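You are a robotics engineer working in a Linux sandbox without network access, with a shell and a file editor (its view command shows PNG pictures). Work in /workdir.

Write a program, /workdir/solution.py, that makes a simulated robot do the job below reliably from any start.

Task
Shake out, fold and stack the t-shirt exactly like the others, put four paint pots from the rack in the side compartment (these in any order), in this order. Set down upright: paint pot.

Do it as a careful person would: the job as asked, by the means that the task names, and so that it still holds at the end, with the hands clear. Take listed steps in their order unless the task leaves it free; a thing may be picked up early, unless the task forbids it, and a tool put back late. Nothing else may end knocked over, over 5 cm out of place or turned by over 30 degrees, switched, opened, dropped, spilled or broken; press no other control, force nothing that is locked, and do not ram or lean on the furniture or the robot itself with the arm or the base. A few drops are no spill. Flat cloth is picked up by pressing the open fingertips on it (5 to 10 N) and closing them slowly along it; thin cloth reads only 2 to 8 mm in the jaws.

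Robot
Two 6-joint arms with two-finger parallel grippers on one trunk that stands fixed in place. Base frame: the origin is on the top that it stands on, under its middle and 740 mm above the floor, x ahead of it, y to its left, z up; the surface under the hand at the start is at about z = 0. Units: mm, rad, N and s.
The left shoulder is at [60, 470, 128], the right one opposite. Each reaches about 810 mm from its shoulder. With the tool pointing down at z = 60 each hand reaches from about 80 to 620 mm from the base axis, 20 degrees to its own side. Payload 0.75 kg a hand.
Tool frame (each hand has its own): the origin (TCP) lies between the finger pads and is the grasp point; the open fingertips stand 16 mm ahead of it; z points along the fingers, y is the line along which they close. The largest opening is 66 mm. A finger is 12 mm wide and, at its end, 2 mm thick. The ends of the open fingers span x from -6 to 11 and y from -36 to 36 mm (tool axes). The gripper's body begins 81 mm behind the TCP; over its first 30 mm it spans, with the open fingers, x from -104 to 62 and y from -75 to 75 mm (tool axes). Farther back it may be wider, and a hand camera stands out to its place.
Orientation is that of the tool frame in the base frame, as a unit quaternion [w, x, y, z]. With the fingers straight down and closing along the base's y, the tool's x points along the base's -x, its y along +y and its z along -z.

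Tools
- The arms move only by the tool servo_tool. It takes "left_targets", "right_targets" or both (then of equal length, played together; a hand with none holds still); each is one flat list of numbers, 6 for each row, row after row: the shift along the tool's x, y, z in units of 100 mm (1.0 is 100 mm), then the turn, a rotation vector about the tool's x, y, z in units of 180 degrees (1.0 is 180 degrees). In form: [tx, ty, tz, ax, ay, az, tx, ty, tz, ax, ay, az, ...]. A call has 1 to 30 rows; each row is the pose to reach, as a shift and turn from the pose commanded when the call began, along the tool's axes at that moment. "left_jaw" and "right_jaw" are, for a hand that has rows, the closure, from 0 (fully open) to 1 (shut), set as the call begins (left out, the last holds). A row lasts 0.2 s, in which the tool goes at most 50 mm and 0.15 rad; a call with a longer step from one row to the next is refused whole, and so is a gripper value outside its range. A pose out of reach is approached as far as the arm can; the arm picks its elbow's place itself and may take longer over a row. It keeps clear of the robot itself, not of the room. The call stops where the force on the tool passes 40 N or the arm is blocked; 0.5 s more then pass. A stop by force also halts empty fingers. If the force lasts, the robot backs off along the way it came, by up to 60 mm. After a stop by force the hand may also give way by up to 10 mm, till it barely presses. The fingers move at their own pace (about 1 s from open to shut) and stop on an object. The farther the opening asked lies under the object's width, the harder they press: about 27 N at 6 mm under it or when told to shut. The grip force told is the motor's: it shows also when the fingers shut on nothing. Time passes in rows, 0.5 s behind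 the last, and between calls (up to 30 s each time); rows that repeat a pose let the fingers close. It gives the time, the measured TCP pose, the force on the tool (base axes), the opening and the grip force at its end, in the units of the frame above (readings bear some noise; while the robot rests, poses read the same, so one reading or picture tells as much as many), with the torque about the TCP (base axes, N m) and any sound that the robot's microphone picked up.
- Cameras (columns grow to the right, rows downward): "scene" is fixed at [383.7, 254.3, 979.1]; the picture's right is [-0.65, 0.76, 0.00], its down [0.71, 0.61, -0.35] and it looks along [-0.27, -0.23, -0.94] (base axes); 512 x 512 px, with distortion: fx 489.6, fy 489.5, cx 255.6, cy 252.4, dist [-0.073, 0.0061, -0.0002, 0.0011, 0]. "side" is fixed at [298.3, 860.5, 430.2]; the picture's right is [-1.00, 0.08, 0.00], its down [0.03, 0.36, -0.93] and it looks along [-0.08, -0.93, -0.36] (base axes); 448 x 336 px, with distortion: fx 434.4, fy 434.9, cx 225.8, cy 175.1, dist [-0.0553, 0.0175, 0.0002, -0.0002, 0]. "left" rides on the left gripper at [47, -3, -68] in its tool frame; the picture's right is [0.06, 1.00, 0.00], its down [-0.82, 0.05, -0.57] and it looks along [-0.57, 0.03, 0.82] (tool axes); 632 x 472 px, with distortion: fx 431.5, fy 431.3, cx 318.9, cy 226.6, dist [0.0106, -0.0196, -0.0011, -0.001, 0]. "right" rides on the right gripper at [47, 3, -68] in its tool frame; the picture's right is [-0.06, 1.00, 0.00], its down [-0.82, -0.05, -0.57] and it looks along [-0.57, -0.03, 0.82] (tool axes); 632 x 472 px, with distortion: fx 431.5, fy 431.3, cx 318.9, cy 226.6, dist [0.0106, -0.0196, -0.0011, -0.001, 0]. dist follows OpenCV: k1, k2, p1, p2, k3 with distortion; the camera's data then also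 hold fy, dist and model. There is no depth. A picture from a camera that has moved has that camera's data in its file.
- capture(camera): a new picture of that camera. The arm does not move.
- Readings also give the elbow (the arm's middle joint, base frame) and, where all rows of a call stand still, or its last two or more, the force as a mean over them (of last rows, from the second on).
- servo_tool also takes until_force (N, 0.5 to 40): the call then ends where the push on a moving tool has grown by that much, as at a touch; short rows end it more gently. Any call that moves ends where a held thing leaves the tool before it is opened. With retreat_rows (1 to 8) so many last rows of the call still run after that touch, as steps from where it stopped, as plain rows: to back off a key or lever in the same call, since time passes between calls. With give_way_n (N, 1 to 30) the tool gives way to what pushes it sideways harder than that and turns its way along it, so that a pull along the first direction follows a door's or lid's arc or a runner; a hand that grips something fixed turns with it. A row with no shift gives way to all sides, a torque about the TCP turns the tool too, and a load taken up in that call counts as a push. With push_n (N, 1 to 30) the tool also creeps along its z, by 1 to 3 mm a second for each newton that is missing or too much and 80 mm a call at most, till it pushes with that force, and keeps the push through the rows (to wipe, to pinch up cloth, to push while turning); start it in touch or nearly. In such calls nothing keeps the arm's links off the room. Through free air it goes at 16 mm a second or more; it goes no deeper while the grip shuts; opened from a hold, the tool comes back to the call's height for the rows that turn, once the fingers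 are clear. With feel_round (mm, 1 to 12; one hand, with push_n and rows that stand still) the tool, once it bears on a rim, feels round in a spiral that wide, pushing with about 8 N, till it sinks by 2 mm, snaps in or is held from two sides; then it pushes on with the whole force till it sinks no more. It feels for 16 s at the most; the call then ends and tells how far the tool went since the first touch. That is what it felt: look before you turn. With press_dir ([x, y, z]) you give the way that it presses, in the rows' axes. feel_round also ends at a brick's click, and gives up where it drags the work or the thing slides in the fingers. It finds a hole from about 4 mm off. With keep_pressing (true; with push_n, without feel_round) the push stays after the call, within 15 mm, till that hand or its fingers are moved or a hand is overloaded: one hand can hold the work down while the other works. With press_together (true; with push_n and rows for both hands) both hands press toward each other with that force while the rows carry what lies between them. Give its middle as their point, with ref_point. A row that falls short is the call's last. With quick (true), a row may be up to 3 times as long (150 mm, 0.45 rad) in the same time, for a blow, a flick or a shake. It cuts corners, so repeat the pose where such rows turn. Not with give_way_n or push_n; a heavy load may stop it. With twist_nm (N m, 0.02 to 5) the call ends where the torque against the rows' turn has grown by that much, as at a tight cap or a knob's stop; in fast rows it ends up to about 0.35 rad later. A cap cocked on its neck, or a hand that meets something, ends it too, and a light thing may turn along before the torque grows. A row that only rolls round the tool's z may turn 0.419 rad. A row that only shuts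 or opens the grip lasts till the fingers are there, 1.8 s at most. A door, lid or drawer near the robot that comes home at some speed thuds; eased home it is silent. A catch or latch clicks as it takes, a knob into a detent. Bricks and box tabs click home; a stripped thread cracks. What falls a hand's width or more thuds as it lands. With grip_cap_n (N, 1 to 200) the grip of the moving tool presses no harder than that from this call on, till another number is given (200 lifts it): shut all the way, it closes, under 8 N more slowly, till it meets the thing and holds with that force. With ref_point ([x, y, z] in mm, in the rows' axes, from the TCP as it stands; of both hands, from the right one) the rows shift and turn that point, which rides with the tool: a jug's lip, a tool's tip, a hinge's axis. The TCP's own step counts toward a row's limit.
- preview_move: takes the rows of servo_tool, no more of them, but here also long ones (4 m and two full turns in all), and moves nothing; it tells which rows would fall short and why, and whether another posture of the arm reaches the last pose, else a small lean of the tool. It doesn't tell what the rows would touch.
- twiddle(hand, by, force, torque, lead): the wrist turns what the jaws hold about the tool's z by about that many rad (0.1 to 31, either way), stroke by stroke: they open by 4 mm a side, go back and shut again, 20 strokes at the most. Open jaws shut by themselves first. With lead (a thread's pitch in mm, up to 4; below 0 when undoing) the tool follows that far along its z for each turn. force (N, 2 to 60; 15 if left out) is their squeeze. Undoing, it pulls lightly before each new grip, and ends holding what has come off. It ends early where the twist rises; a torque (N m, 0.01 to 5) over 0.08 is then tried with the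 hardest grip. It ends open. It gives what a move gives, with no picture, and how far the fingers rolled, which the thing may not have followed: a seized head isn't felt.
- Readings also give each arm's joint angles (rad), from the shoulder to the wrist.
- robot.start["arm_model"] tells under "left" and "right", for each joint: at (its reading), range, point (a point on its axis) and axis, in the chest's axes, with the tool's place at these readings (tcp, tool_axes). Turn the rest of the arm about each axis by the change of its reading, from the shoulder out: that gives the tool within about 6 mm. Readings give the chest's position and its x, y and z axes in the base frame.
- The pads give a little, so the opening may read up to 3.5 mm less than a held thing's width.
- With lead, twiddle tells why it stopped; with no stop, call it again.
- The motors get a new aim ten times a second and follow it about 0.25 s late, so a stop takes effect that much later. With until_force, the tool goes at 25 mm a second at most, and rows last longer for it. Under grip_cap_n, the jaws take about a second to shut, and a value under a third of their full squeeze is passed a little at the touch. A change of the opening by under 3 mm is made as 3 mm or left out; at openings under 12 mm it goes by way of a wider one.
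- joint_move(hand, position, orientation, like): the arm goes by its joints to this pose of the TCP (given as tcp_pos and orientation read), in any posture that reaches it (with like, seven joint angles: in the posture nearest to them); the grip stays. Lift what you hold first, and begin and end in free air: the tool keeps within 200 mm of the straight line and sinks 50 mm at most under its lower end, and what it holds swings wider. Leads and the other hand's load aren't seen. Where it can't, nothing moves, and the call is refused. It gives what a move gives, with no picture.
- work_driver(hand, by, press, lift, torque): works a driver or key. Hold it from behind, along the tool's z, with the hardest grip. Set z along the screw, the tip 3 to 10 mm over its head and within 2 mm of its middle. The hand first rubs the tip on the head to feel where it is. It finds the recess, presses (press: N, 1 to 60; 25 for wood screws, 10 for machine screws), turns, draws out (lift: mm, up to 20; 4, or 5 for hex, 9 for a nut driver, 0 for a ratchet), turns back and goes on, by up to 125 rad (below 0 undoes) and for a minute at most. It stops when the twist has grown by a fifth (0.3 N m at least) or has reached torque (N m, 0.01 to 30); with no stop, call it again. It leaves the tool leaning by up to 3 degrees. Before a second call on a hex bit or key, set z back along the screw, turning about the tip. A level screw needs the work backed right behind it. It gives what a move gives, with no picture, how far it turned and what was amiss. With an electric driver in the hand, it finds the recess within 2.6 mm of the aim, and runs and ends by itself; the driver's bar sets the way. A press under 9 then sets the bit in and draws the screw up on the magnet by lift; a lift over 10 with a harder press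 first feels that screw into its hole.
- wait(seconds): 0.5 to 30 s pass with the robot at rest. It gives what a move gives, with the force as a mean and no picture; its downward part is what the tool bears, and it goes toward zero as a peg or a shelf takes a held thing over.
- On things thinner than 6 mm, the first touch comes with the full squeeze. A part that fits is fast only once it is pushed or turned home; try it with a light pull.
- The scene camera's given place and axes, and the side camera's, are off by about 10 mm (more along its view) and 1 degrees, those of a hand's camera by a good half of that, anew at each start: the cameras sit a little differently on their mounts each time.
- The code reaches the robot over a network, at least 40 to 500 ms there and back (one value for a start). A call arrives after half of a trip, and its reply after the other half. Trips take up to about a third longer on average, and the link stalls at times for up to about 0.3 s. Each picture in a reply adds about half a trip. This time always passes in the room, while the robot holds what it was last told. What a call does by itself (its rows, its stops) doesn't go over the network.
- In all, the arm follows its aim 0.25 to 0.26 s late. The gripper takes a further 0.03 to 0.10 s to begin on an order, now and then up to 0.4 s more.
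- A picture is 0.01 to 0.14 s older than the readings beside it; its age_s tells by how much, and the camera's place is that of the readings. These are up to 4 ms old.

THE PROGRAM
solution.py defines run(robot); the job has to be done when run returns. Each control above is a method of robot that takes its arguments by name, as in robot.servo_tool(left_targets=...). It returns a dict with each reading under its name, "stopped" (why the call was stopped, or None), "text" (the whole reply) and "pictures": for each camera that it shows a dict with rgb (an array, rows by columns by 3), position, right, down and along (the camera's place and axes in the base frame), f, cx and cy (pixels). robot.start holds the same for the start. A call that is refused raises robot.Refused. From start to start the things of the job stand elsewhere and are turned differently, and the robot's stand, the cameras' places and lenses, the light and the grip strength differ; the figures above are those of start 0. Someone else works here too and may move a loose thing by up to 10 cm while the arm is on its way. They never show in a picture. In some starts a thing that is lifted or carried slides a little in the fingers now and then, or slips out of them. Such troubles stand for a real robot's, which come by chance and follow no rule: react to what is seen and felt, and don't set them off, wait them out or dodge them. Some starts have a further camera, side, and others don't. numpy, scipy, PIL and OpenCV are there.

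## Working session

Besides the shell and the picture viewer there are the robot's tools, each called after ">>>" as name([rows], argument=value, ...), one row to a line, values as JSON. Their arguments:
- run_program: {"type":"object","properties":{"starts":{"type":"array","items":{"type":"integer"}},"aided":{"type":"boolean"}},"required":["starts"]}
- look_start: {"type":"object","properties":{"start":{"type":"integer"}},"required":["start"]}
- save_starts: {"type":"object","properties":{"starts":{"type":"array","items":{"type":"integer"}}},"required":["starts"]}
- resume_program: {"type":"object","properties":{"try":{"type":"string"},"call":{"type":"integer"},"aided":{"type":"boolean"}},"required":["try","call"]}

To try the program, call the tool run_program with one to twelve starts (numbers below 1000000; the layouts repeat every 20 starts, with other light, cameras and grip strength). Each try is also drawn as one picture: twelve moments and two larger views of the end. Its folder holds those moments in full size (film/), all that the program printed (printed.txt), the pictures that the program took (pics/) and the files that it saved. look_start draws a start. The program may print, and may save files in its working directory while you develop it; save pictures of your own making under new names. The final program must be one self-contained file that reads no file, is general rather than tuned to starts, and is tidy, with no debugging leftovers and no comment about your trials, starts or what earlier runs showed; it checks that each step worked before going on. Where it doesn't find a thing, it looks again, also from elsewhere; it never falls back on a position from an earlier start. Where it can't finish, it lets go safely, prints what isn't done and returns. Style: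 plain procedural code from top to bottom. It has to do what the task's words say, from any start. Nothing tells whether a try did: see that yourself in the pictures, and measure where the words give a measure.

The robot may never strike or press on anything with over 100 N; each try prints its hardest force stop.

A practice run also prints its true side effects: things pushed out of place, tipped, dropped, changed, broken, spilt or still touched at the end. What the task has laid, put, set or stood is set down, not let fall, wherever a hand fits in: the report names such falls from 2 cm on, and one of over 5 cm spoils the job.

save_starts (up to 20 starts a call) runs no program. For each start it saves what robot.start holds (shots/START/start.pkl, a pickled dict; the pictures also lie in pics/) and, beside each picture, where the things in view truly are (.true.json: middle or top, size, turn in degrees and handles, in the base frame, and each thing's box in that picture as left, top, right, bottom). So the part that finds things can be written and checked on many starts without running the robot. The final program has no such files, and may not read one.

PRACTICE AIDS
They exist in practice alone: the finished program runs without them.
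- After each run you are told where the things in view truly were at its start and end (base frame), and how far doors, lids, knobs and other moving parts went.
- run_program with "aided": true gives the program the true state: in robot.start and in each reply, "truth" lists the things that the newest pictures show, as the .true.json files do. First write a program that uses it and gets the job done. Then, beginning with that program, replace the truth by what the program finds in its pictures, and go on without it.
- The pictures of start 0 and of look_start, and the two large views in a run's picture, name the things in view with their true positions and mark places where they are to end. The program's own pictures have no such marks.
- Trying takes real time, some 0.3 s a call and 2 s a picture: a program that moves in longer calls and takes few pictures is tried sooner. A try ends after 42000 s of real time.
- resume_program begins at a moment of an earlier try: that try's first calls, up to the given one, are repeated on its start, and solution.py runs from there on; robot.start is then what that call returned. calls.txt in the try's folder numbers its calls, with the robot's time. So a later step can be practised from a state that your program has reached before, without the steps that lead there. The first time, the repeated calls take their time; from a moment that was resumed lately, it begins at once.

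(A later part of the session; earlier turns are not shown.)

View /workdir/v/a.png

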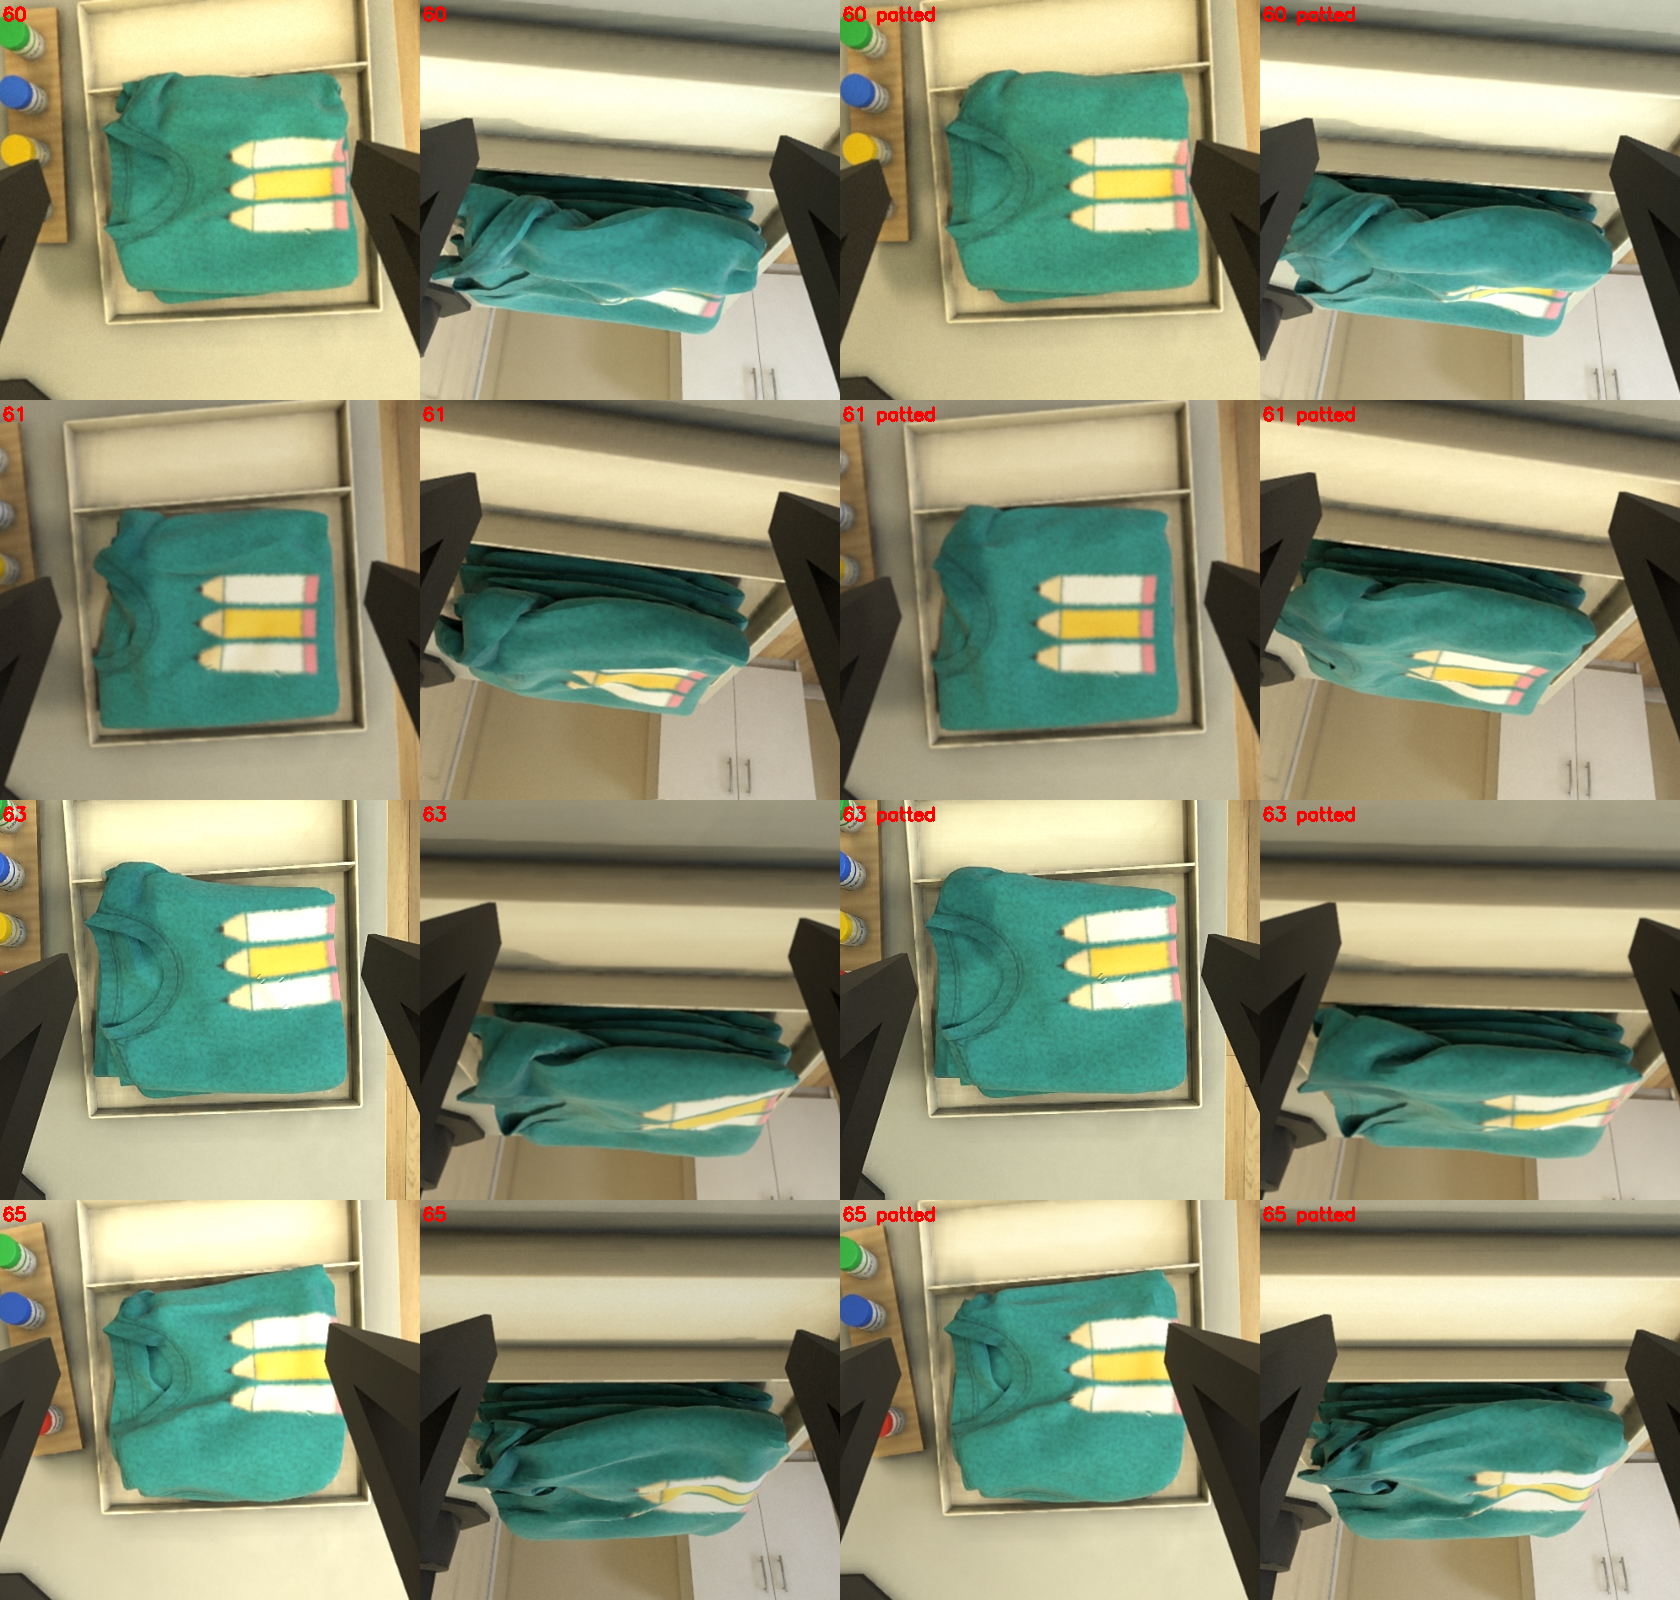

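```bash
cd /workdir; ls; wc -l parts/*; cat parts/a_head.py parts/b_cam.py
```

```text
__pycache__
all.py
build.py
bx.py
data.py
dbg.py
dry.py
e1.py
ed.py
fin.py
half.py
last.sh
lib.py
lib0.py
lib1.py
log.txt
main.py
mk.py
o_a.py
o_cap.py
o_dry.py
o_exp.py
o_pots.py
o_prev.py
old_h_fold.py
old_h_fold_D.py
old_h_fold_F2.py
ov.py
parts
parts_031
parts_032
parts_033
parts_034
parts_035
pics
pst.py
runs
shots
show.py
sim
sm.sh
sol007.py
solution.py
stack2.py
start0
stk.py
t1.py
t10.py
t11.py
t12.py
t13.py
t14.py
t15.py
t16.py
t17.py
t18.py
t19.py
t2.py
t20.py
t21.py
t22.py
t23.py
t24.py
t3.py
t4.py
t5.py
t6.py
t7.py
t8.py
t9.py
t_arm.py
t_cal.py
tc.py
tools.py
top.py
v
v3.py
var.py
vis.py
zoom.py
   65 parts/a_head.py
   93 parts/b_cam.py
  206 parts/c_shirt.py
  122 parts/d_box.py
  174 parts/e_motion.py
  178 parts/f_cloth.py
  165 parts/g_spread.py
   82 parts/h_fold.py
  112 parts/i_pots.py
   16 parts/z_run.py
 1213 total
"""Shake out, fold and stack the t-shirt, then put the four paint pots in the side compartment.

Lengths are in mm in the base frame, headings in degrees from +x toward +y.
"""
import re

import cv2
import numpy as np
from scipy import ndimage
from scipy.optimize import least_squares
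from scipy.spatial.transform import Rotation
import sys; sys.path.insert(0, '/workdir'); import dbg; from dbg import log  # DBG

HANDS = ("left", "right")
SHOULDER = {"left": np.array([60.0, 470, 128]), "right": np.array([60.0, -470, 128])}
TABLE_EDGE = 560
TIME_ALLOWED = 1500  # seconds, for the shirt

state = {"reading": {}, "command": {}, "goal": {}, "fold_line": -1.0}


class Setback(Exception):
    """A step did not go as planned."""


# ---------------------------------------------------------------- plane geometry

def unit(vector):
    return vector / max(np.linalg.norm(vector), 1e-9)


def heading(vector):
    return np.degrees(np.arctan2(vector[1], vector[0]))


def toward(angle):
    return np.array([np.cos(np.radians(angle)), np.sin(np.radians(angle))])


def wrap(angle, period=360):
    return (angle + period / 2) % period - period / 2


def azimuth(hand, point):
    return heading(np.asarray(point)[:2] - SHOULDER[hand][:2])


def radius(hand, point):
    return np.linalg.norm(np.asarray(point)[:2] - SHOULDER[hand][:2])


def axes(angle):
    """Rows: the direction across a heading (to its right) and the direction along it."""
    return np.array([toward(angle - 90), toward(angle)])


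def placed(frame, points):
    """Base-frame places of (across, along) points of a frame (x, y, heading)."""
    return frame[:2] + np.asarray(points, float) @ axes(frame[2])


def local(frame, points):
    return (points - frame[:2]) @ axes(frame[2]).T


# ---------------------------------------------------------------- cameras

CELL = 2.0
GRID = np.stack(np.meshgrid(np.arange(-160, 660, CELL), np.arange(-440, 860, CELL), indexing="ij"), -1)
PLATE_RADIUS, PLATE_TOP = 102.3, 8.0


def at_height(points, z):
    return np.concatenate([points, np.full(np.shape(points)[:-1] + (1,), z)], -1)


def project(camera, points):
    offset = points - camera["position"]
    depth = np.maximum(offset @ camera["along"], 1.0)
    x, y = offset @ camera["right"] / depth, offset @ camera["down"] / depth
    k1, k2, p1, p2, k3 = camera["dist"]
    r2 = np.minimum(x * x + y * y, 1.5)
    gain = 1 + k1 * r2 + k2 * r2 ** 2 + k3 * r2 ** 3
    u = x * gain + 2 * p1 * x * y + p2 * (r2 + 2 * x * x)
    v = y * gain + p1 * (r2 + 2 * y * y) + 2 * p2 * x * y
    return np.stack([camera["f"] * u + camera["cx"], camera["fy"] * v + camera["cy"]], -1)


def unproject(camera, pixels, z):
    matrix = np.array([[camera["f"], 0, camera["cx"]], [0, camera["fy"], camera["cy"]], [0, 0, 1]])
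    pixels = np.asarray(pixels, float).reshape(-1, 1, 2)
    flat = cv2.undistortPoints(pixels, matrix, np.asarray(camera["dist"], float))[:, 0]
    rays = flat[:, :1] * camera["right"] + flat[:, 1:] * camera["down"] + camera["along"]
    return (camera["position"] + rays * (z - camera["position"][2]) / rays[:, 2:])[:, :2]


def corrected(camera, fix):
    """The camera shifted by fix[:3] and turned by the rotation vector fix[3:]."""
    turn = Rotation.from_rotvec(fix[3:]).as_matrix()
    turned = {name: turn @ camera[name] for name in ("right", "down", "along")}
    return {**camera, **turned, "position": camera["position"] + fix[:3]}


def sample(camera, image, points, outside=np.nan):
    pixels = project(camera, points)
    return ndimage.map_coordinates(image, [pixels[..., 1], pixels[..., 0]], order=1, cval=outside)


def on_grid(image, points):
    index = (points - GRID[0, 0]) / CELL
    return ndimage.map_coordinates(image, np.moveaxis(index, -1, 0), order=1, mode="nearest")


def softened(gap, scale):
    """Residuals whose squares make a loss that tolerates outliers."""
    return np.sign(gap) * np.sqrt(np.log1p((gap / scale) ** 2))


def signed_distance(mask):
    return ndimage.distance_transform_edt(~mask) - ndimage.distance_transform_edt(mask)


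def calibrate_scene(camera):
    """The scene camera's mounting error, from the rims of the arms' octagonal base plates."""
    light = np.log(camera["rgb"].astype(float).mean(2) + 10)
    angles = np.radians(np.repeat([-135, -90, -45, 0, 45, 90, 135], 9))
    normal = np.c_[np.cos(angles), np.sin(angles), 0 * angles]
    tangent = np.c_[-np.sin(angles), np.cos(angles), 0 * angles]
    octagon = PLATE_RADIUS * normal + np.tile(np.linspace(-32, 32, 9), 7)[:, None] * tangent
    rims = [octagon + [x, y, PLATE_TOP] for x, y, _ in SHOULDER.values()]
    shifts = np.array([[x, y, 0.0] for x in range(-70, 71, 2) for y in range(-70, 71, 2)])
    scores = []
    for rim in rims:
        at = rim + shifts[:, None]
        step = np.nan_to_num(sample(camera, light, at + 3 * normal) - sample(camera, light, at - 3 * normal))
        scores.append(np.clip(step, -0.5, 0.5).sum(1).reshape(71, 71))
    support = [ndimage.maximum_filter(score, 25) for score in scores]
    guess = np.vstack([rims[k] + shifts[np.argmax(scores[k] + support[1 - k])] for k in (0, 1)])
    rim, normal = np.vstack(rims), np.vstack([normal, normal])
    reach = np.arange(-6, 6.01, 0.25)
    fix = np.zeros(6)
    for scale in (3.0, 1.0, 1.0):
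        seen = corrected(camera, fix)
        level = sample(seen, light, guess[:, None] + reach[:, None] * normal[:, None])
        good = level[:, -1] - level[:, 0] > 0.4
        rise = np.clip(np.diff(np.exp(level[good]), axis=1), 0, None) ** 2
        offset = rise @ (reach[1:] - 0.125) / rise.sum(1)
        pixels = project(seen, guess[good] + offset[:, None] * normal[good])

        def misfit(trial):
            gap = (unproject(corrected(camera, trial), pixels, PLATE_TOP) - rim[good, :2]) * normal[good, :2]
            return np.r_[softened(gap.sum(1), scale), trial[:3] / [8, 8, 14], trial[3:] / np.radians(0.8)]

        fix = least_squares(misfit, fix, x_scale=[10] * 3 + [0.01] * 3).x
        guess = rim
    return fix
```

```bash
cd /workdir; cat parts/c_shirt.py parts/d_box.py
```

```text
# ---------------------------------------------------------------- seeing the shirt

# The flat shirt in its own frame: across, and along from the middle of the neck toward the hem.
HALF = np.array([[174, 455], [180, 175], [216, 175], [273, 83], [57, -13], [30, 0]], float)
OUTLINE = np.vstack([HALF, HALF[::-1] * [-1, 1]])
HEM, SLEEVE = HALF[0], HALF[3]
CLOTH_TOP = 4.0
HUES = {"green": (128, 28), "blue": (228, 22), "yellow": (54, 12), "red": (0, 15)}


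def is_cloth(rgb):
    red, green, blue = np.moveaxis(cv2.GaussianBlur(rgb, (3, 3), 0.6).astype(float), -1, 0)
    return (green - red > 0.25 * green + 4) & (blue - red > 0.2 * green) & (green > 0.85 * blue)


def colour_mask(camera, colour):
    """The pixels that have this colour, once the pale things in view are made grey."""
    rgb = camera["rgb"].astype(np.float32)
    pale = np.median(rgb[(rgb.min(2) > 0.7 * rgb.max(2)) & (rgb.max(2) > 80)], axis=0)
    hue, saturation, value = np.moveaxis(cv2.cvtColor(rgb / pale, cv2.COLOR_RGB2HSV), -1, 0)
    middle, spread = HUES[colour]
    return (np.abs(wrap(hue - middle)) < spread) & (saturation > 0.33) & (value > 0.25)


def classify(camera):
    """Per pixel: 1 for cloth, 0 where the dark robot hides the table, -1 for the rest."""
    cloth = ndimage.binary_opening(is_cloth(camera["rgb"]))
    light = camera["rgb"].mean(2)
    dark = ndimage.binary_opening((light < 0.5 * np.percentile(light, 70)) & ~cloth, iterations=3)
    return np.where(ndimage.binary_dilation(dark, iterations=3), 0.0, np.where(cloth, 1.0, -1.0))


def from_above(camera, labels):
    return sample(camera, labels, at_height(GRID, CLOTH_TOP), outside=0.0)


def area(mask):
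    return mask.sum() * CELL ** 2


def largest(mask):
    parts, count = ndimage.label(mask)
    return parts == 1 + np.argmax(np.bincount(parts.ravel(), minlength=count + 2)[1:])


def silhouette(view):
    """The loose shirt's cells in a view from above, with its print filled in."""
    cloth = (view > 0.02) & (GRID[..., 1] > -20)
    return largest(ndimage.binary_fill_holes(ndimage.binary_closing(cloth, iterations=3)))


def with_print(mask, yellow):
    """The silhouette without the notch that the print makes where it meets an edge."""
    if not mask.any():
        return mask
    hull = filled(cv2.convexHull(np.argwhere(mask).astype(np.int32))[:, 0], mask.shape)
    middle = largest(ndimage.binary_opening(yellow & hull & (GRID[..., 1] > 70), iterations=3))
    return ndimage.binary_fill_holes(mask | (hull & (CELL * ndimage.distance_transform_edt(~middle) < 42) & middle.any()))


def rim_of(mask, known):
    """Points on the mask's edge, where that edge is really seen."""
    edge = mask & ~ndimage.binary_erosion(mask)
    return GRID[edge & ndimage.binary_erosion(known, iterations=4)]


def register(camera, labels, rim):
    """A hand camera corrected so that it sees the shirt's edge where the scene camera does."""
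    if len(rim) < 60:
        return camera
    points = at_height(rim[::3], CLOTH_TOP)
    distance = signed_distance(ndimage.binary_fill_holes(labels > 0))
    hidden = ndimage.binary_dilation(labels == 0, iterations=3).astype(float)

    def gaps(fix):
        trial = corrected(camera, fix)
        unseen = sample(trial, hidden, points, outside=1.0) > 0.5
        return np.where(unseen, 8.0, sample(trial, distance, points, outside=0.0))

    def misfit(fix, scale):
        return np.r_[0.3 * softened(gaps(fix), scale), fix[:3] / 7, fix[3:] / np.radians(3)]

    turns = np.radians(np.arange(-6, 6.1, 1.5))
    fix = min((np.r_[0, 0, 0, a, b, c] for a in turns for b in turns for c in turns),
              key=lambda trial: np.sum(misfit(trial, 10) ** 2))
    for scale in (6, 2):
        fix = least_squares(misfit, fix, x_scale=[10] * 3 + [0.01] * 3, args=(scale,)).x
    state["last_fix"] = fix  # DBG
    return corrected(camera, fix)


def combine(scene, hand):
    """From two cameras: the shirt's cells, the cells seen at all, and the cells of the print."""
    view = from_above(scene, classify(scene))
    known = ndimage.binary_erosion(ndimage.binary_closing(view != 0), iterations=2)
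    labels = classify(hand)
    other = from_above(register(hand, labels, rim_of(silhouette(view), known)), labels)
    both = np.where(known, view, other)
    mask = with_print(silhouette(both), from_above(scene, colour_mask(scene, "yellow") * 1.0) > 0.5)
    printed = largest(ndimage.binary_closing(ndimage.binary_opening(mask & (both < -0.5)), iterations=4))
    return mask, known | ndimage.binary_closing(other != 0), printed


def cut(polygon, normal, limit):
    """The polygon without what lies farther than limit along normal."""
    kept = []
    for a, b in zip(polygon, np.roll(polygon, -1, axis=0)):
        over_a, over_b = a @ normal - limit, b @ normal - limit
        if over_a <= 0:
            kept.append(a)
        if over_a * over_b < 0:
            kept.append(a + (b - a) * over_a / (over_a - over_b))
    return np.array(kept)


def filled(polygon, shape):
    """A mask of a polygon given in cell units."""
    corners = np.round(16 * polygon[:, ::-1]).astype(np.int32)
    return cv2.fillPoly(np.zeros(shape, np.uint8), [corners], 1, shift=4) > 0


def traced(polygon):
    """Evenly spaced points round a polygon."""
    closed = np.vstack([polygon, polygon[0]])
    length = np.r_[0, np.cumsum(np.linalg.norm(np.diff(closed, axis=0), axis=1))]
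    steps = np.arange(0, length[-1], 8)
    return np.c_[np.interp(steps, length, closed[:, 0]), np.interp(steps, length, closed[:, 1])]


def refine(mask, known, points, frame):
    """The frame near the given one that lays the points best on the silhouette's edge."""
    distance = CELL * signed_distance(mask)
    points = points[on_grid(known.astype(float), placed(frame, points)) > 0.5]
    for scale in (12, 4):
        frame = least_squares(lambda trial: softened(on_grid(distance, placed(trial, points)), scale),
                              frame, x_scale=[4, 4, 1]).x
    return frame


def match(mask, known, polygon, angles):
    """How well a polygon can cover the silhouette (overlap over union), and its frame."""
    size, half = 4 * CELL, 48
    coarse = np.pad(np.where(mask, 1.0, -1.0 * known)[::4, ::4], half, constant_values=-1).astype(np.float32)
    middle = (polygon.min(0) + polygon.max(0)) / 2
    best = (-np.inf, None)
    for angle in angles:
        kernel = filled((polygon - middle) @ axes(angle) / size + half, (2 * half + 1,) * 2)
        _, score, _, (column, row) = cv2.minMaxLoc(cv2.matchTemplate(coarse, kernel.astype(np.float32), cv2.TM_CCORR))
        if score > best[0]:
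            best = (score, np.r_[GRID[4 * row, 4 * column] - middle @ axes(angle), angle])
    frame = refine(mask, known, traced(polygon), best[1])
    model = filled((placed(frame, polygon) - GRID[0, 0]) / CELL, mask.shape)
    return (model & mask).sum() / max((mask | (model & known)).sum(), 1), frame


DIAGONAL = np.array([0.640, 0.769])
# The shapes that the shirt takes when it is laid down by two of its corners, with the least fit that counts.
SHAPES = {
    "open": (cut(OUTLINE, np.array([0.0, -1.0]), -55), 0.74),
    "by sleeve +1": (cut(OUTLINE, DIAGONAL, 225), 0.83),
    "by sleeve -1": (cut(OUTLINE, DIAGONAL * [-1, 1], 225), 0.83),
}


def recognise(mask, known, expected):
    """The name and frame of the shape that the silhouette has, among expected names and headings; else None twice."""
    if area(mask) < 85000:
        return None, None
    fits = {name: match(mask, known, SHAPES[name][0], range(angle - 25, angle + 26, 5)) for name, angle in expected.items()}
    name = max(fits, key=lambda name: fits[name][0] - SHAPES[name][1])
    log('   fits', {n: round(f[0], 2) for n, f in fits.items()})  # DBG
    return (name, fits[name][1]) if fits[name][0] > SHAPES[name][1] else (None, None)


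def extent(mask, frame, axis, places):
    """The silhouette's two edges along one axis of a frame, near these places on the other axis."""
    points = local(frame, GRID[mask])
    bands = [points[np.abs(points[:, 1 - axis] - place) < 5, axis] for place in places]
    return np.array([[band.min(), band.max()] if len(band) else [0, 0] for band in bands])


def squared(mask, frame):
    """The frame at the middle of the shirt's straight lower edge, square to it, near a frame that is roughly so."""
    places = np.array([-130, -110, -90, -70, 70, 90, 110, 130])
    slope, offset = np.polyfit(places, extent(mask, frame, 1, places)[:, 1], 1)
    frame = np.r_[placed(frame, [0, offset]), frame[2] + np.degrees(np.arctan(slope))]
    frame[:2] = placed(frame, [extent(mask, frame, 0, [-15, -25, -35]).mean(), 0])
    return frame


def waist_frame(mask, printed):
    """The frame at the print's lower edge if the shirt lies open and face up, hem toward the robot; else None."""
    if area(printed) < 4000:
        return None
    frame, places = np.r_[GRID[printed].mean(0), 175], np.arange(20, 150, 15)
    for _ in range(3):
        frame[:2] = placed(frame, [0, np.percentile(local(frame, GRID[printed])[:, 1], 99)])
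        sides = extent(mask, frame, 0, places)
        slope, offset = np.polyfit(places, sides.mean(1), 1)
        frame = np.r_[placed(frame, [offset, 0]), frame[2] - np.degrees(np.arctan(slope))]
    aside = local(frame, GRID[printed])[:, 0].mean()
    log('   body', frame, np.int32(np.diff(sides).ravel()), round(aside), np.int32(extent(mask, frame, 1, [-140, 0, 140])[:, 1]))  # DBG
    square = abs(wrap(frame[2] - 175)) < 22 and abs(aside) < 20 and np.abs(np.diff(sides) - 345).max() < 24
    return frame if square else None


# ---------------------------------------------------------------- seeing the pile, the box and the pots

PILE_HALF, PILE_IN_BOX, PILE_TOP = np.array([107.5, 122.0]), np.array([47.0, 4.0]), 45.0
BOX_HALF, BOX_RIM, DIVIDER = np.array([171.0, 146.0]), 30.0, -79.5
POT_RADIUS, POT_HEIGHT = 16.5, 48.0
CORNERS = np.array([[1, 1], [1, -1], [-1, -1], [-1, 1]])


def find_pile(scene):
    """The pile's frame: its middle, heading from the collar toward the fold. None if it is hidden."""
    cloth = sample(scene, is_cloth(scene["rgb"]) * 1.0, at_height(GRID, 30.0), outside=0.0) > 0.5
    cloth &= GRID[..., 1] < 30
    cloth = largest(ndimage.binary_opening(ndimage.binary_closing(cloth, iterations=2), iterations=2))
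    if area(cloth) < 25000:
        return None
    middle, size, angle = cv2.minAreaRect(GRID[cloth].astype(np.float32))
    if not all(195 < side < 290 for side in size):
        return None
    sides = traced(PILE_HALF * CORNERS)
    sides = sides[np.min(np.abs(sides) - PILE_HALF, axis=1) < -25]
    return refine(cloth, np.ones_like(cloth), sides, np.r_[middle, wrap(angle, 90)])


def rim_score(camera):
    """A function that tells how well a frame of the box lies on its bright rim and divider."""
    steps = np.linspace(-0.9, 0.9, 25)
    lines = [(np.c_[across + 0 * steps, BOX_HALF[1] * steps], [1, 0]) for across in (-BOX_HALF[0], DIVIDER, BOX_HALF[0])]
    lines += [(np.c_[BOX_HALF[0] * steps, along + 0 * steps], [0, 1]) for along in (-BOX_HALF[1], BOX_HALF[1])]
    points = np.vstack([line for line, _ in lines])
    normals = np.repeat([normal for _, normal in lines], len(steps), axis=0)
    light = np.log(camera["rgb"].mean(2) + 10)

    def score(frame):
        before, on, after = (sample(camera, light, at_height(placed(frame, points + k * normals), BOX_RIM))
                             for k in (-4, 0, 4))
        return np.nan_to_num(np.clip(on - np.maximum(before, after), -0.05, 0.15)).mean()

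    return score


def find_box(scene, pile):
    """The frame of the box round the pile; its side compartment lies at negative across."""
    def near_pile(x, y, angle):
        return np.r_[placed(np.r_[pile[:2] + [x, y], angle], -PILE_IN_BOX), angle]

    score, shifts = rim_score(scene), np.arange(-10, 11, 2)
    return max((near_pile(x, y, pile[2] + turn) for x in shifts for y in shifts for turn in np.arange(-8, 8.1, 0.75)),
               key=score)


def pile_frame():
    return np.r_[placed(state["box"], PILE_IN_BOX), state["box"][2]]


def track_box(scene):
    """Updates the box's frame and the y of its wall beside the free table, if this picture shows them."""
    pile = find_pile(scene)
    frames = [] if pile is None else [find_box(scene, pile)]
    if "box" in state:
        frames.append(find_box(scene, pile_frame()))
    if frames:
        state["box"] = max(frames, key=rim_score(scene))
        state["wall"] = max(placed(state["box"], [-BOX_HALF[0], 100])[1], 20)
        log('BOX', state["box"], 'pile', pile, 'wall', state['wall'], round(rim_score(scene)(state["box"]), 3))  # DBG


def find_pot(camera, colour, pile):
    """Where the pot with this lid stands, or None."""
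    lid = sample(camera, colour_mask(camera, colour) * 1.0, at_height(GRID, POT_HEIGHT + 2), outside=0.0)
    distance = CELL * np.linalg.norm(np.indices((31, 31)) - 15, axis=0)
    disc, ring = distance < 14, (distance > 24) & (distance < 30)
    score = cv2.filter2D(lid, -1, disc / disc.sum() - 2 * ring / ring.sum())
    score[np.all(np.abs(local(pile, GRID)) < PILE_HALF, axis=-1) | (GRID[..., 0] > TABLE_EDGE)] = 0
    state['pot_score'] = score.max()  # DBG
    if score.max() < 0.85:
        return None
    best = GRID[np.unravel_index(np.argmax(score), score.shape)]
    return GRID[(lid > 0.5) & (np.linalg.norm(GRID - best, axis=-1) < 24)].mean(0)


def calibrate_hand(camera, tcp, turn):
    """A hand camera shifted so that it sees the ends of its wide open fingers where they are."""
    light = camera["rgb"].max(2)
    dark = ndimage.binary_opening(light < 0.33 * np.percentile(light, 80), iterations=2)
    ends, pixels = [], []
    for side in (-1, 1):
        corners = tcp + np.array([[5, 34 * side, 16], [-4.5, 33 * side, 16]]) @ turn.T
        window = np.linalg.norm(np.indices(dark.shape)[::-1].T - project(camera, corners).mean(0), axis=-1).T < 110
        finger = np.argwhere(largest(dark & window))[:, ::-1]
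        if len(finger) < 500:
            return None
        for corner, outward in zip(corners, ([-0.7 * side, -0.7], [-side, 0.05])):
            extent = finger @ outward
            ends.append(corner)
            pixels.append(finger[extent > extent.max() - 0.8].mean(0))

    def misfit(shift):
        return (project(corrected(camera, np.r_[shift, 0, 0, 0]), np.array(ends)) - pixels).ravel()

    shift = least_squares(misfit, np.zeros(3)).x
    state["hand_fix"] = (np.round(turn.T @ shift, 1), np.round(misfit(shift)))  # DBG
    return turn.T @ shift if np.abs(misfit(shift)).max() < 12 and np.linalg.norm(shift) < 25 else None


def measure_lid(camera, colour, expected):
    """The middle of a lid's top, from its outline in a close picture. None if it is not near the expected place."""
    parts, _ = ndimage.label(ndimage.binary_opening(colour_mask(camera, colour), iterations=3))
    blobs = [np.argwhere(parts == k)[:, ::-1] for k in 1 + np.flatnonzero(np.bincount(parts.ravel())[1:] > 2500)]
    if not blobs:
        return None
    blob = min(blobs, key=lambda blob: np.linalg.norm(blob.mean(0) - project(camera, expected)))
    outward = np.array([toward(angle) for angle in range(0, 181, 15)])
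    circle = at_height(POT_RADIUS * np.array([toward(angle) for angle in range(0, 360, 5)]), 0.0)

    def misfit(middle):
        return (project(camera, middle + circle) @ outward.T).max(0) - (blob @ outward.T).max(0) - 0.5

    middle = least_squares(misfit, expected).x
    state["lid_fit"] = (np.round(middle - expected, 1), np.round(np.abs(misfit(middle)).max(), 1))  # DBG
    return middle if np.abs(misfit(middle)).max() < 6 and np.linalg.norm(middle - expected) < 35 else None
```

```bash
cd /workdir; cat parts/e_motion.py parts/f_cloth.py
```

```text
# ---------------------------------------------------------------- moving the arms
# A hand's goal is (x, y, z, yaw, lean). It points down, tipped by lean toward its yaw, and further outward
# if it has to be to reach.

PARK = {"left": (400, 660, 340, -106, 0), "right": (280, -430, 280, 20, 0)}
TILTS = np.arange(0, 130, 0.5)


def call(name, **arguments):
    robot = state["robot"]
    try:
        reply = getattr(robot, name)(**arguments)
    except robot.Refused as refusal:
        for hand in HANDS:
            adopt_reading(hand)
        raise Setback(f"{name} was refused: {refusal}")
    state["reading"].update(reply)
    dbg.called(state, name, arguments, reply)  # DBG
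    return reply


def look(camera):
    picture = call("capture", camera=camera)["pictures"][camera]
    return corrected(picture, state["scene_fix"]) if camera == "scene" else picture


def tcp(hand):
    return np.array(state["reading"][hand + "_tcp_pos"], float)


def tool_axes(hand):
    return Rotation.from_quat(np.roll(state["reading"][hand + "_orientation"], -1)).as_matrix()


def force(hand):
    return np.array(state["reading"][hand + "_contact_force"], float)


def opening(hand):
    return state["reading"][hand + "_gripper_width"]


def holds_cloth(hand):
    return 0.8 < opening(hand) < 22


def adopt_reading(hand):
    """Makes the measured pose the commanded one, as the robot itself does after a stop."""
    turn = tool_axes(hand)
    axis = np.cross(turn[:, 2], [0, 0, -1.0])
    upright = Rotation.from_rotvec(unit(axis) * np.arctan2(np.linalg.norm(axis), -turn[2, 2])).as_matrix() @ turn
    outward = azimuth(hand, tcp(hand))
    state["command"][hand] = (tcp(hand), turn)
    state["goal"][hand] = np.r_[tcp(hand), outward + wrap(heading(-upright[:, 0]) - outward), 0]


def tipped(tilts, angle):
    return Rotation.from_rotvec(np.radians(np.reshape(tilts, (-1, 1))) * np.r_[toward(angle - 90), 0]).as_matrix()


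def pose(hand, goal):
    """The pose to command for a goal: raised by the arm's sag, with the least tilt that the arm needs."""
    place = goal[:3] + [0, 0, 21 * min(1, (radius(hand, goal) / 620) ** 2)]
    down = Rotation.from_euler("z", goal[3], degrees=True).as_matrix() @ np.diag([-1.0, 1, -1])
    inward = np.interp(radius(hand, goal), [150, 215], [17, 0])
    down = tipped(goal[4], goal[3])[0] @ down
    turns = tipped(TILTS - inward, azimuth(hand, goal)) @ down
    wrist = place - 200 * turns[:, :, 2] - SHOULDER[hand]
    stretch, level = np.linalg.norm(wrist, axis=1), np.linalg.norm(wrist[:, :2], axis=1) + 1e-6
    rise = np.arctan2(wrist[:, 2], level) - np.arccos(np.clip(stretch / 606, 0, 1))
    forearm = np.c_[wrist[:, :2] * (np.cos(rise) / level)[:, None], np.sin(rise)]
    bend = np.degrees(np.arccos(np.clip((forearm * turns[:, :, 2]).sum(1), -1, 1)))
    excess = np.maximum(stretch - 590, bend - 118)
    if excess.min() > 10: log('  !! out of reach', hand, np.round(goal), round(excess.min()))  # DBG
    return place, turns[np.argmax(excess <= max(0, excess.min() + 1))]


def play(paths, jaws=None, **options):
    """Sends lists of poses as rows; jaws are openings in mm."""
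    for first in range(0, len(next(iter(paths.values()))), 30):
        arguments = dict(options)
        for hand, path in paths.items():
            origin, basis = state["command"][hand]
            rows = [np.r_[basis.T @ (place - origin) / 100, Rotation.from_matrix(basis.T @ turn).as_rotvec() / np.pi]
                    for place, turn in path[first:first + 30]]
            arguments[hand + "_targets"] = np.ravel(rows).tolist()
            state["command"][hand] = path[first:first + 30][-1]
            if jaws and hand in jaws:
                arguments[hand + "_jaw"] = max(0.0, 1 - jaws[hand] / 66)
        reply = call("servo_tool", **arguments)
        shortfalls = [float(gap) for gap in re.findall(r"short by ([\d.]+) mm", reply["text"])]
        if shortfalls: log('  !! short', shortfalls)  # DBG
        if reply["stopped"] or max(shortfalls, default=0) > 20:
            for hand in paths:
                adopt_reading(hand)
            raise Setback(reply["stopped"] or "a pose was out of reach")


def between(first, second, share):
    swing = Rotation.from_matrix(first[1].T @ second[1]).as_rotvec()
    return first[0] + (second[0] - first[0]) * share, first[1] @ Rotation.from_rotvec(swing * share).as_matrix()


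def paced(paths, step):
    """The paths resampled together, so that no row shifts by more than step or turns too far."""
    cost = 1e-9
    for path in paths.values():
        places, turns = np.array([p for p, _ in path]), Rotation.from_matrix([t for _, t in path])
        cost = np.maximum(cost, np.linalg.norm(np.diff(places, axis=0), axis=1) / step)
        cost = np.maximum(cost, (turns[:-1].inv() * turns[1:]).magnitude() / 0.14)
    total = np.r_[0, np.cumsum(cost)]
    marks = np.interp(np.linspace(0, total[-1], int(np.ceil(total[-1])) + 1)[1:], total, np.arange(len(total)))
    indices = np.minimum(marks.astype(int), len(total) - 2)
    return {hand: [between(path[i], path[i + 1], mark - i) for mark, i in zip(marks, indices)]
            for hand, path in paths.items()}


def go(ways, jaws=None, step=48):
    """Moves the hands through equally many goals each; angles that are left out stay."""
    paths = {}
    for hand, way in ways.items():
        paths[hand] = [state["command"][hand]]
        for point in way:
            start = state["goal"][hand]
            end = np.r_[point, start[len(point):]]
            place, turn = pose(hand, start)
            shift = paths[hand][-1][0] - place
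            swing = Rotation.from_matrix(turn.T @ paths[hand][-1][1]).as_rotvec()
            for share in np.linspace(0, 1, 13)[1:]:
                place, turn = pose(hand, start + (end - start) * share)
                paths[hand].append((place + shift * (1 - share), turn @ Rotation.from_rotvec(swing * (1 - share)).as_matrix()))
            state["goal"][hand] = end
    play(paced(paths, step), jaws)


def grip(jaws, **options):
    play({hand: [state["command"][hand]] for hand in jaws}, jaws, **options)


def jump(hand, goal):
    """Goes by the joints, which also clears any offset that a stop has left in the command."""
    goal = state["goal"][hand] = np.array(goal, float)
    place, turn = state["command"][hand] = pose(hand, goal)
    like = list(state["reading"][hand + "_joint angles"])
    like[4], like[6] = 0.0, float(np.radians(goal[3] - azimuth(hand, goal)))
    orientation = np.roll(Rotation.from_matrix(turn).as_quat(), 1)
    if call("joint_move", hand=hand, position=place.tolist(), orientation=orientation.tolist(), like=like)["stopped"]:
        adopt_reading(hand)
        raise Setback(f"the {hand} arm was stopped")


def park():
    if any(np.abs(state["goal"][hand] - PARK[hand]).max() > 1 or opening(hand) < 60 for hand in HANDS):
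        go({hand: [PARK[hand]] for hand in HANDS}, jaws=dict.fromkeys(HANDS, 66))
        for hand in HANDS:
            jump(hand, PARK[hand])


def press(places, least=5.5):
    """From just above these TCP places, lowers each hand till it bears on what is below with the least force."""
    rest = {hand: np.clip(force(hand)[2], 0, 4) for hand in places}
    give = {hand: 0.15 + 3 * (radius(hand, place) / 1000) ** 2 for hand, place in places.items()}
    ways = {hand: [place - (tcp(hand) - state["goal"][hand][:3]) - [0, 0, 4 * give[hand] - 1]]
            for hand, place in places.items()}
    for _ in range(7):
        go(ways, step=20)
        push = {hand: force(hand)[2] - rest[hand] for hand in places}
        log('   press', *[(h, np.round(tcp(h) - places[h], 1).tolist(), round(push[h], 1)) for h in places])  # DBG
        ways = {hand: [state["goal"][hand][:3] - [0, 0, np.clip((least + 2.5 - push[hand]) * give[hand], 2, 10)]]
                for hand in places if push[hand] < least}
        if not ways:
            break


# ---------------------------------------------------------------- handling cloth

def survey():
    """Parks the hands and looks at the shirt on the table."""
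    park()
    scene = look("scene")
    mask, known, printed = combine(scene, look("left"))
    track_box(scene)
    state["bare"] = known & ~mask
    return mask, known, printed


def cloth_on_table():
    """The cells where the scene camera sees cloth beside the box just now."""
    scene = look("scene")
    return ndimage.binary_opening((from_above(scene, classify(scene)) > 0.5) & (GRID[..., 1] > 0), iterations=2)


def check_unmoved():
    """Makes sure that no cloth lies where the last survey saw none."""
    if "bare" in state:
        new = area(ndimage.binary_opening(state.pop("bare") & cloth_on_table(), iterations=4))
        log('   changed', new)  # DBG
        if new > 3000:
            raise Setback("the shirt has been moved")


def can_pinch(hand, points):
    """Whether the hand reaches these places on the table without touching the box, the rack or the mast."""
    x, y = np.moveaxis(points, -1, 0)
    distance = np.linalg.norm(points - SHOULDER[hand][:2], axis=-1)
    from_box = np.linalg.norm(np.maximum(np.abs(local(state["box"], points)) - BOX_HALF, 0), axis=-1)
    least_x, least_gap = (52, 40) if hand == "right" else (-40, 30)
    free = (from_box > least_gap) & ((x > 215) | (y > 105)) & (x > least_x) & (x < TABLE_EDGE - 22)
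    return free & (distance > 150) & (distance < 745)


def reachable_spot(hand, mask, spot, tolerance=35):
    """The spot, or a place on the cloth near it if the hand cannot pinch there; None if there is none."""
    if can_pinch(hand, spot):
        return spot
    distance = np.linalg.norm(GRID - spot, axis=-1)
    good = (CELL * ndimage.distance_transform_edt(mask) >= 10) & can_pinch(hand, GRID) & (distance < tolerance)
    return GRID[good][np.argmin(distance[good])] if good.any() else None


def inside_tip(mask, tip, inset=17):
    cells = GRID[mask]
    return tip + inset * unit(cells[np.linalg.norm(cells - tip, axis=1) < 45].mean(0) - tip)


def corner_spot(mask, frame, point, outward):
    """A place to pinch just inside the silhouette's corner, near a point of the shirt's frame."""
    cells = GRID[mask]
    distance = np.linalg.norm(cells - placed(frame, point), axis=1)
    cells = cells[distance < max(55, distance.min() + 25)]
    return inside_tip(mask, cells[np.argmax(local(frame, cells) @ outward)], 19)


def aimed(hand, spot, yaw=None):
    """A pinch at a spot; a hand that has to tilt far keeps its yaw outward, so that both fingers touch."""
    outward = azimuth(hand, spot)
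    if yaw is None:
        return (*spot, outward)
    freedom = np.interp(radius(hand, spot), [180, 220, 570, 650], [10, 90, 90, 0])
    return (*spot, outward + np.clip(wrap(yaw - outward, 180), -freedom, freedom))


def pinch(spots, height=0.0, sweep=None):
    """Presses the open fingertips on the cloth at each (x, y, yaw) and closes them; tries again on a thin catch.

    With a sweep, (opening, shift), the left hand moves as it closes, to gather the edges of two layers."""
    places, widths, wads = {}, dict.fromkeys(spots, 38), dict.fromkeys(spots, 2.0)
    if sweep:
        widths["left"], wads["left"] = sweep[0], 4.3
    for hand, (x, y, yaw) in spots.items():
        turn = pose(hand, np.array([x, y, height + 18, yaw, 0]))[1]
        places[hand] = np.array([x, y, height + 3 + 8 * abs(turn[2, 0])]) - turn @ [2.5, 0, 16]
    go({hand: [(*place[:2], max(state["goal"][hand][2], place[2] + 70), spots[hand][2], 0),
               place + [0, 0, 70], place + [0, 0, 22]] for hand, place in places.items()}, widths)
    check_unmoved()
    for last_try in (False, False, True):
        press(places)
        if sweep and "left" in places:
            go({"left": [state["goal"]["left"][:3] + np.r_[sweep[1], 0]]}, {"left": 0}, step=7)
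        grip(dict.fromkeys(places, 0))
        places = {hand: place for hand, place in places.items()
                  if not (holds_cloth(hand) and (last_try or opening(hand) > wads[hand]))}
        if not places:
            return
        log('   MISSED', {h: opening(h) for h in places})  # DBG
        grip({hand: widths[hand] for hand in places})
        go({hand: [place + [0, 0, 80]] for hand, place in places.items()},
           {hand: min(66, widths[hand] + 6) for hand in places})
        go({hand: [place + [0, 0, 22]] for hand, place in places.items()})
    raise Setback("the fingers did not catch the cloth")


def check_held(*hands):
    if not all(holds_cloth(hand) for hand in hands):
        raise Setback("the shirt slipped from the fingers")


def shake(*hands, depth=80):
    strokes = [depth, 0, depth, 0, 0]
    play({hand: [(state["command"][hand][0] - [0, 0, stroke], state["command"][hand][1]) for stroke in strokes]
          for hand in hands}, quick=True)
    check_held(*hands)


def let_go(*hands, width=42):
    """Opens the hands and draws them back along their fingers, then up."""
    grip(dict.fromkeys(hands, width))
    backs = {hand: state["goal"][hand][:3] - 35 * state["command"][hand][1][:, 2] for hand in hands}
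    go({hand: [back + [0, 0, 15], back + [0, 0, 110]] for hand, back in backs.items()})


def hold_line():
    """The heading, the distance and the downward slope from the right hand to the left one."""
    line = state["goal"]["left"][:3] - state["goal"]["right"][:3]
    span = np.linalg.norm(line)
    return 90 + wrap(heading(line) - 90), span, -np.degrees(np.arcsin(line[2] / span))


def carry(*stations, step=48):
    """Moves both hands as one. A station is the right hand's x, y, z and the hold line; its slope may be left out."""
    now = np.r_[state["goal"]["right"][:3], hold_line()]
    spin = {hand: state["goal"][hand][3] - now[3] for hand in HANDS}
    ways = {hand: [] for hand in HANDS}
    for station in stations:
        station = np.r_[station, 0.0][:6]
        turning = np.abs(station - now)[[3, 5]].max()
        for x, y, z, angle, span, slope in np.linspace(now, station, 2 + int(turning / 15))[1:]:
            level, drop = span * toward(slope)
            for hand, place in (("right", (x, y, z)), ("left", (*([x, y] + level * toward(angle)), z - drop))):
                outward = azimuth(hand, place)
                ways[hand].append((*place, np.clip(spin[hand] + angle, outward - 166, outward + 166)))
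        now = station
    go(ways, step=step)
    check_held(*HANDS)


HANG = {"left": (215, 130, 640, -20, 0), "right": (260, 130, 590, 60, 0)}
TRAIL = {"left": [(215, 90, 565), (330, 625, 45)], "right": [(270, 165, 480), (290, 215, 50)]}


def withdraw(hand):
    """Opens a hand, lifts it and parks it."""
    x, y, z = state["goal"][hand][:3]
    grip({hand: 50})
    if z < 170:
        back = np.array([x, y]) - 40 * toward(azimuth(hand, (x, y))) * (radius(hand, (x, y)) > 600)
        go({hand: [(*back, z + 110)]})
    go({hand: [PARK[hand]]})
    jump(hand, PARK[hand])


def recover():
    """After a setback: lays down on the free table whatever cloth is still held, and parks both hands."""
    for _ in range(4):
        try:
            holders = [hand for hand in HANDS if holds_cloth(hand)]
            aloft = [hand for hand in holders if tcp(hand)[2] > 75 or tcp(hand)[1] < 50]
            keeper = aloft[0] if aloft else None
            for hand in HANDS:
                if hand != keeper:
                    withdraw(hand)
            if keeper:
                x, y, z = state["goal"][keeper][:3]
                inward = SHOULDER[keeper][:2] + toward(azimuth(keeper, (x, y))) * np.clip(radius(keeper, (x, y)), 300, 600)
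                go({keeper: [(*inward, max(z, 600)), HANG[keeper], *TRAIL[keeper]]})
                withdraw(keeper)
            return
        except Setback as setback:
            log('  RECOVER', setback)  # DBG
            continue
```

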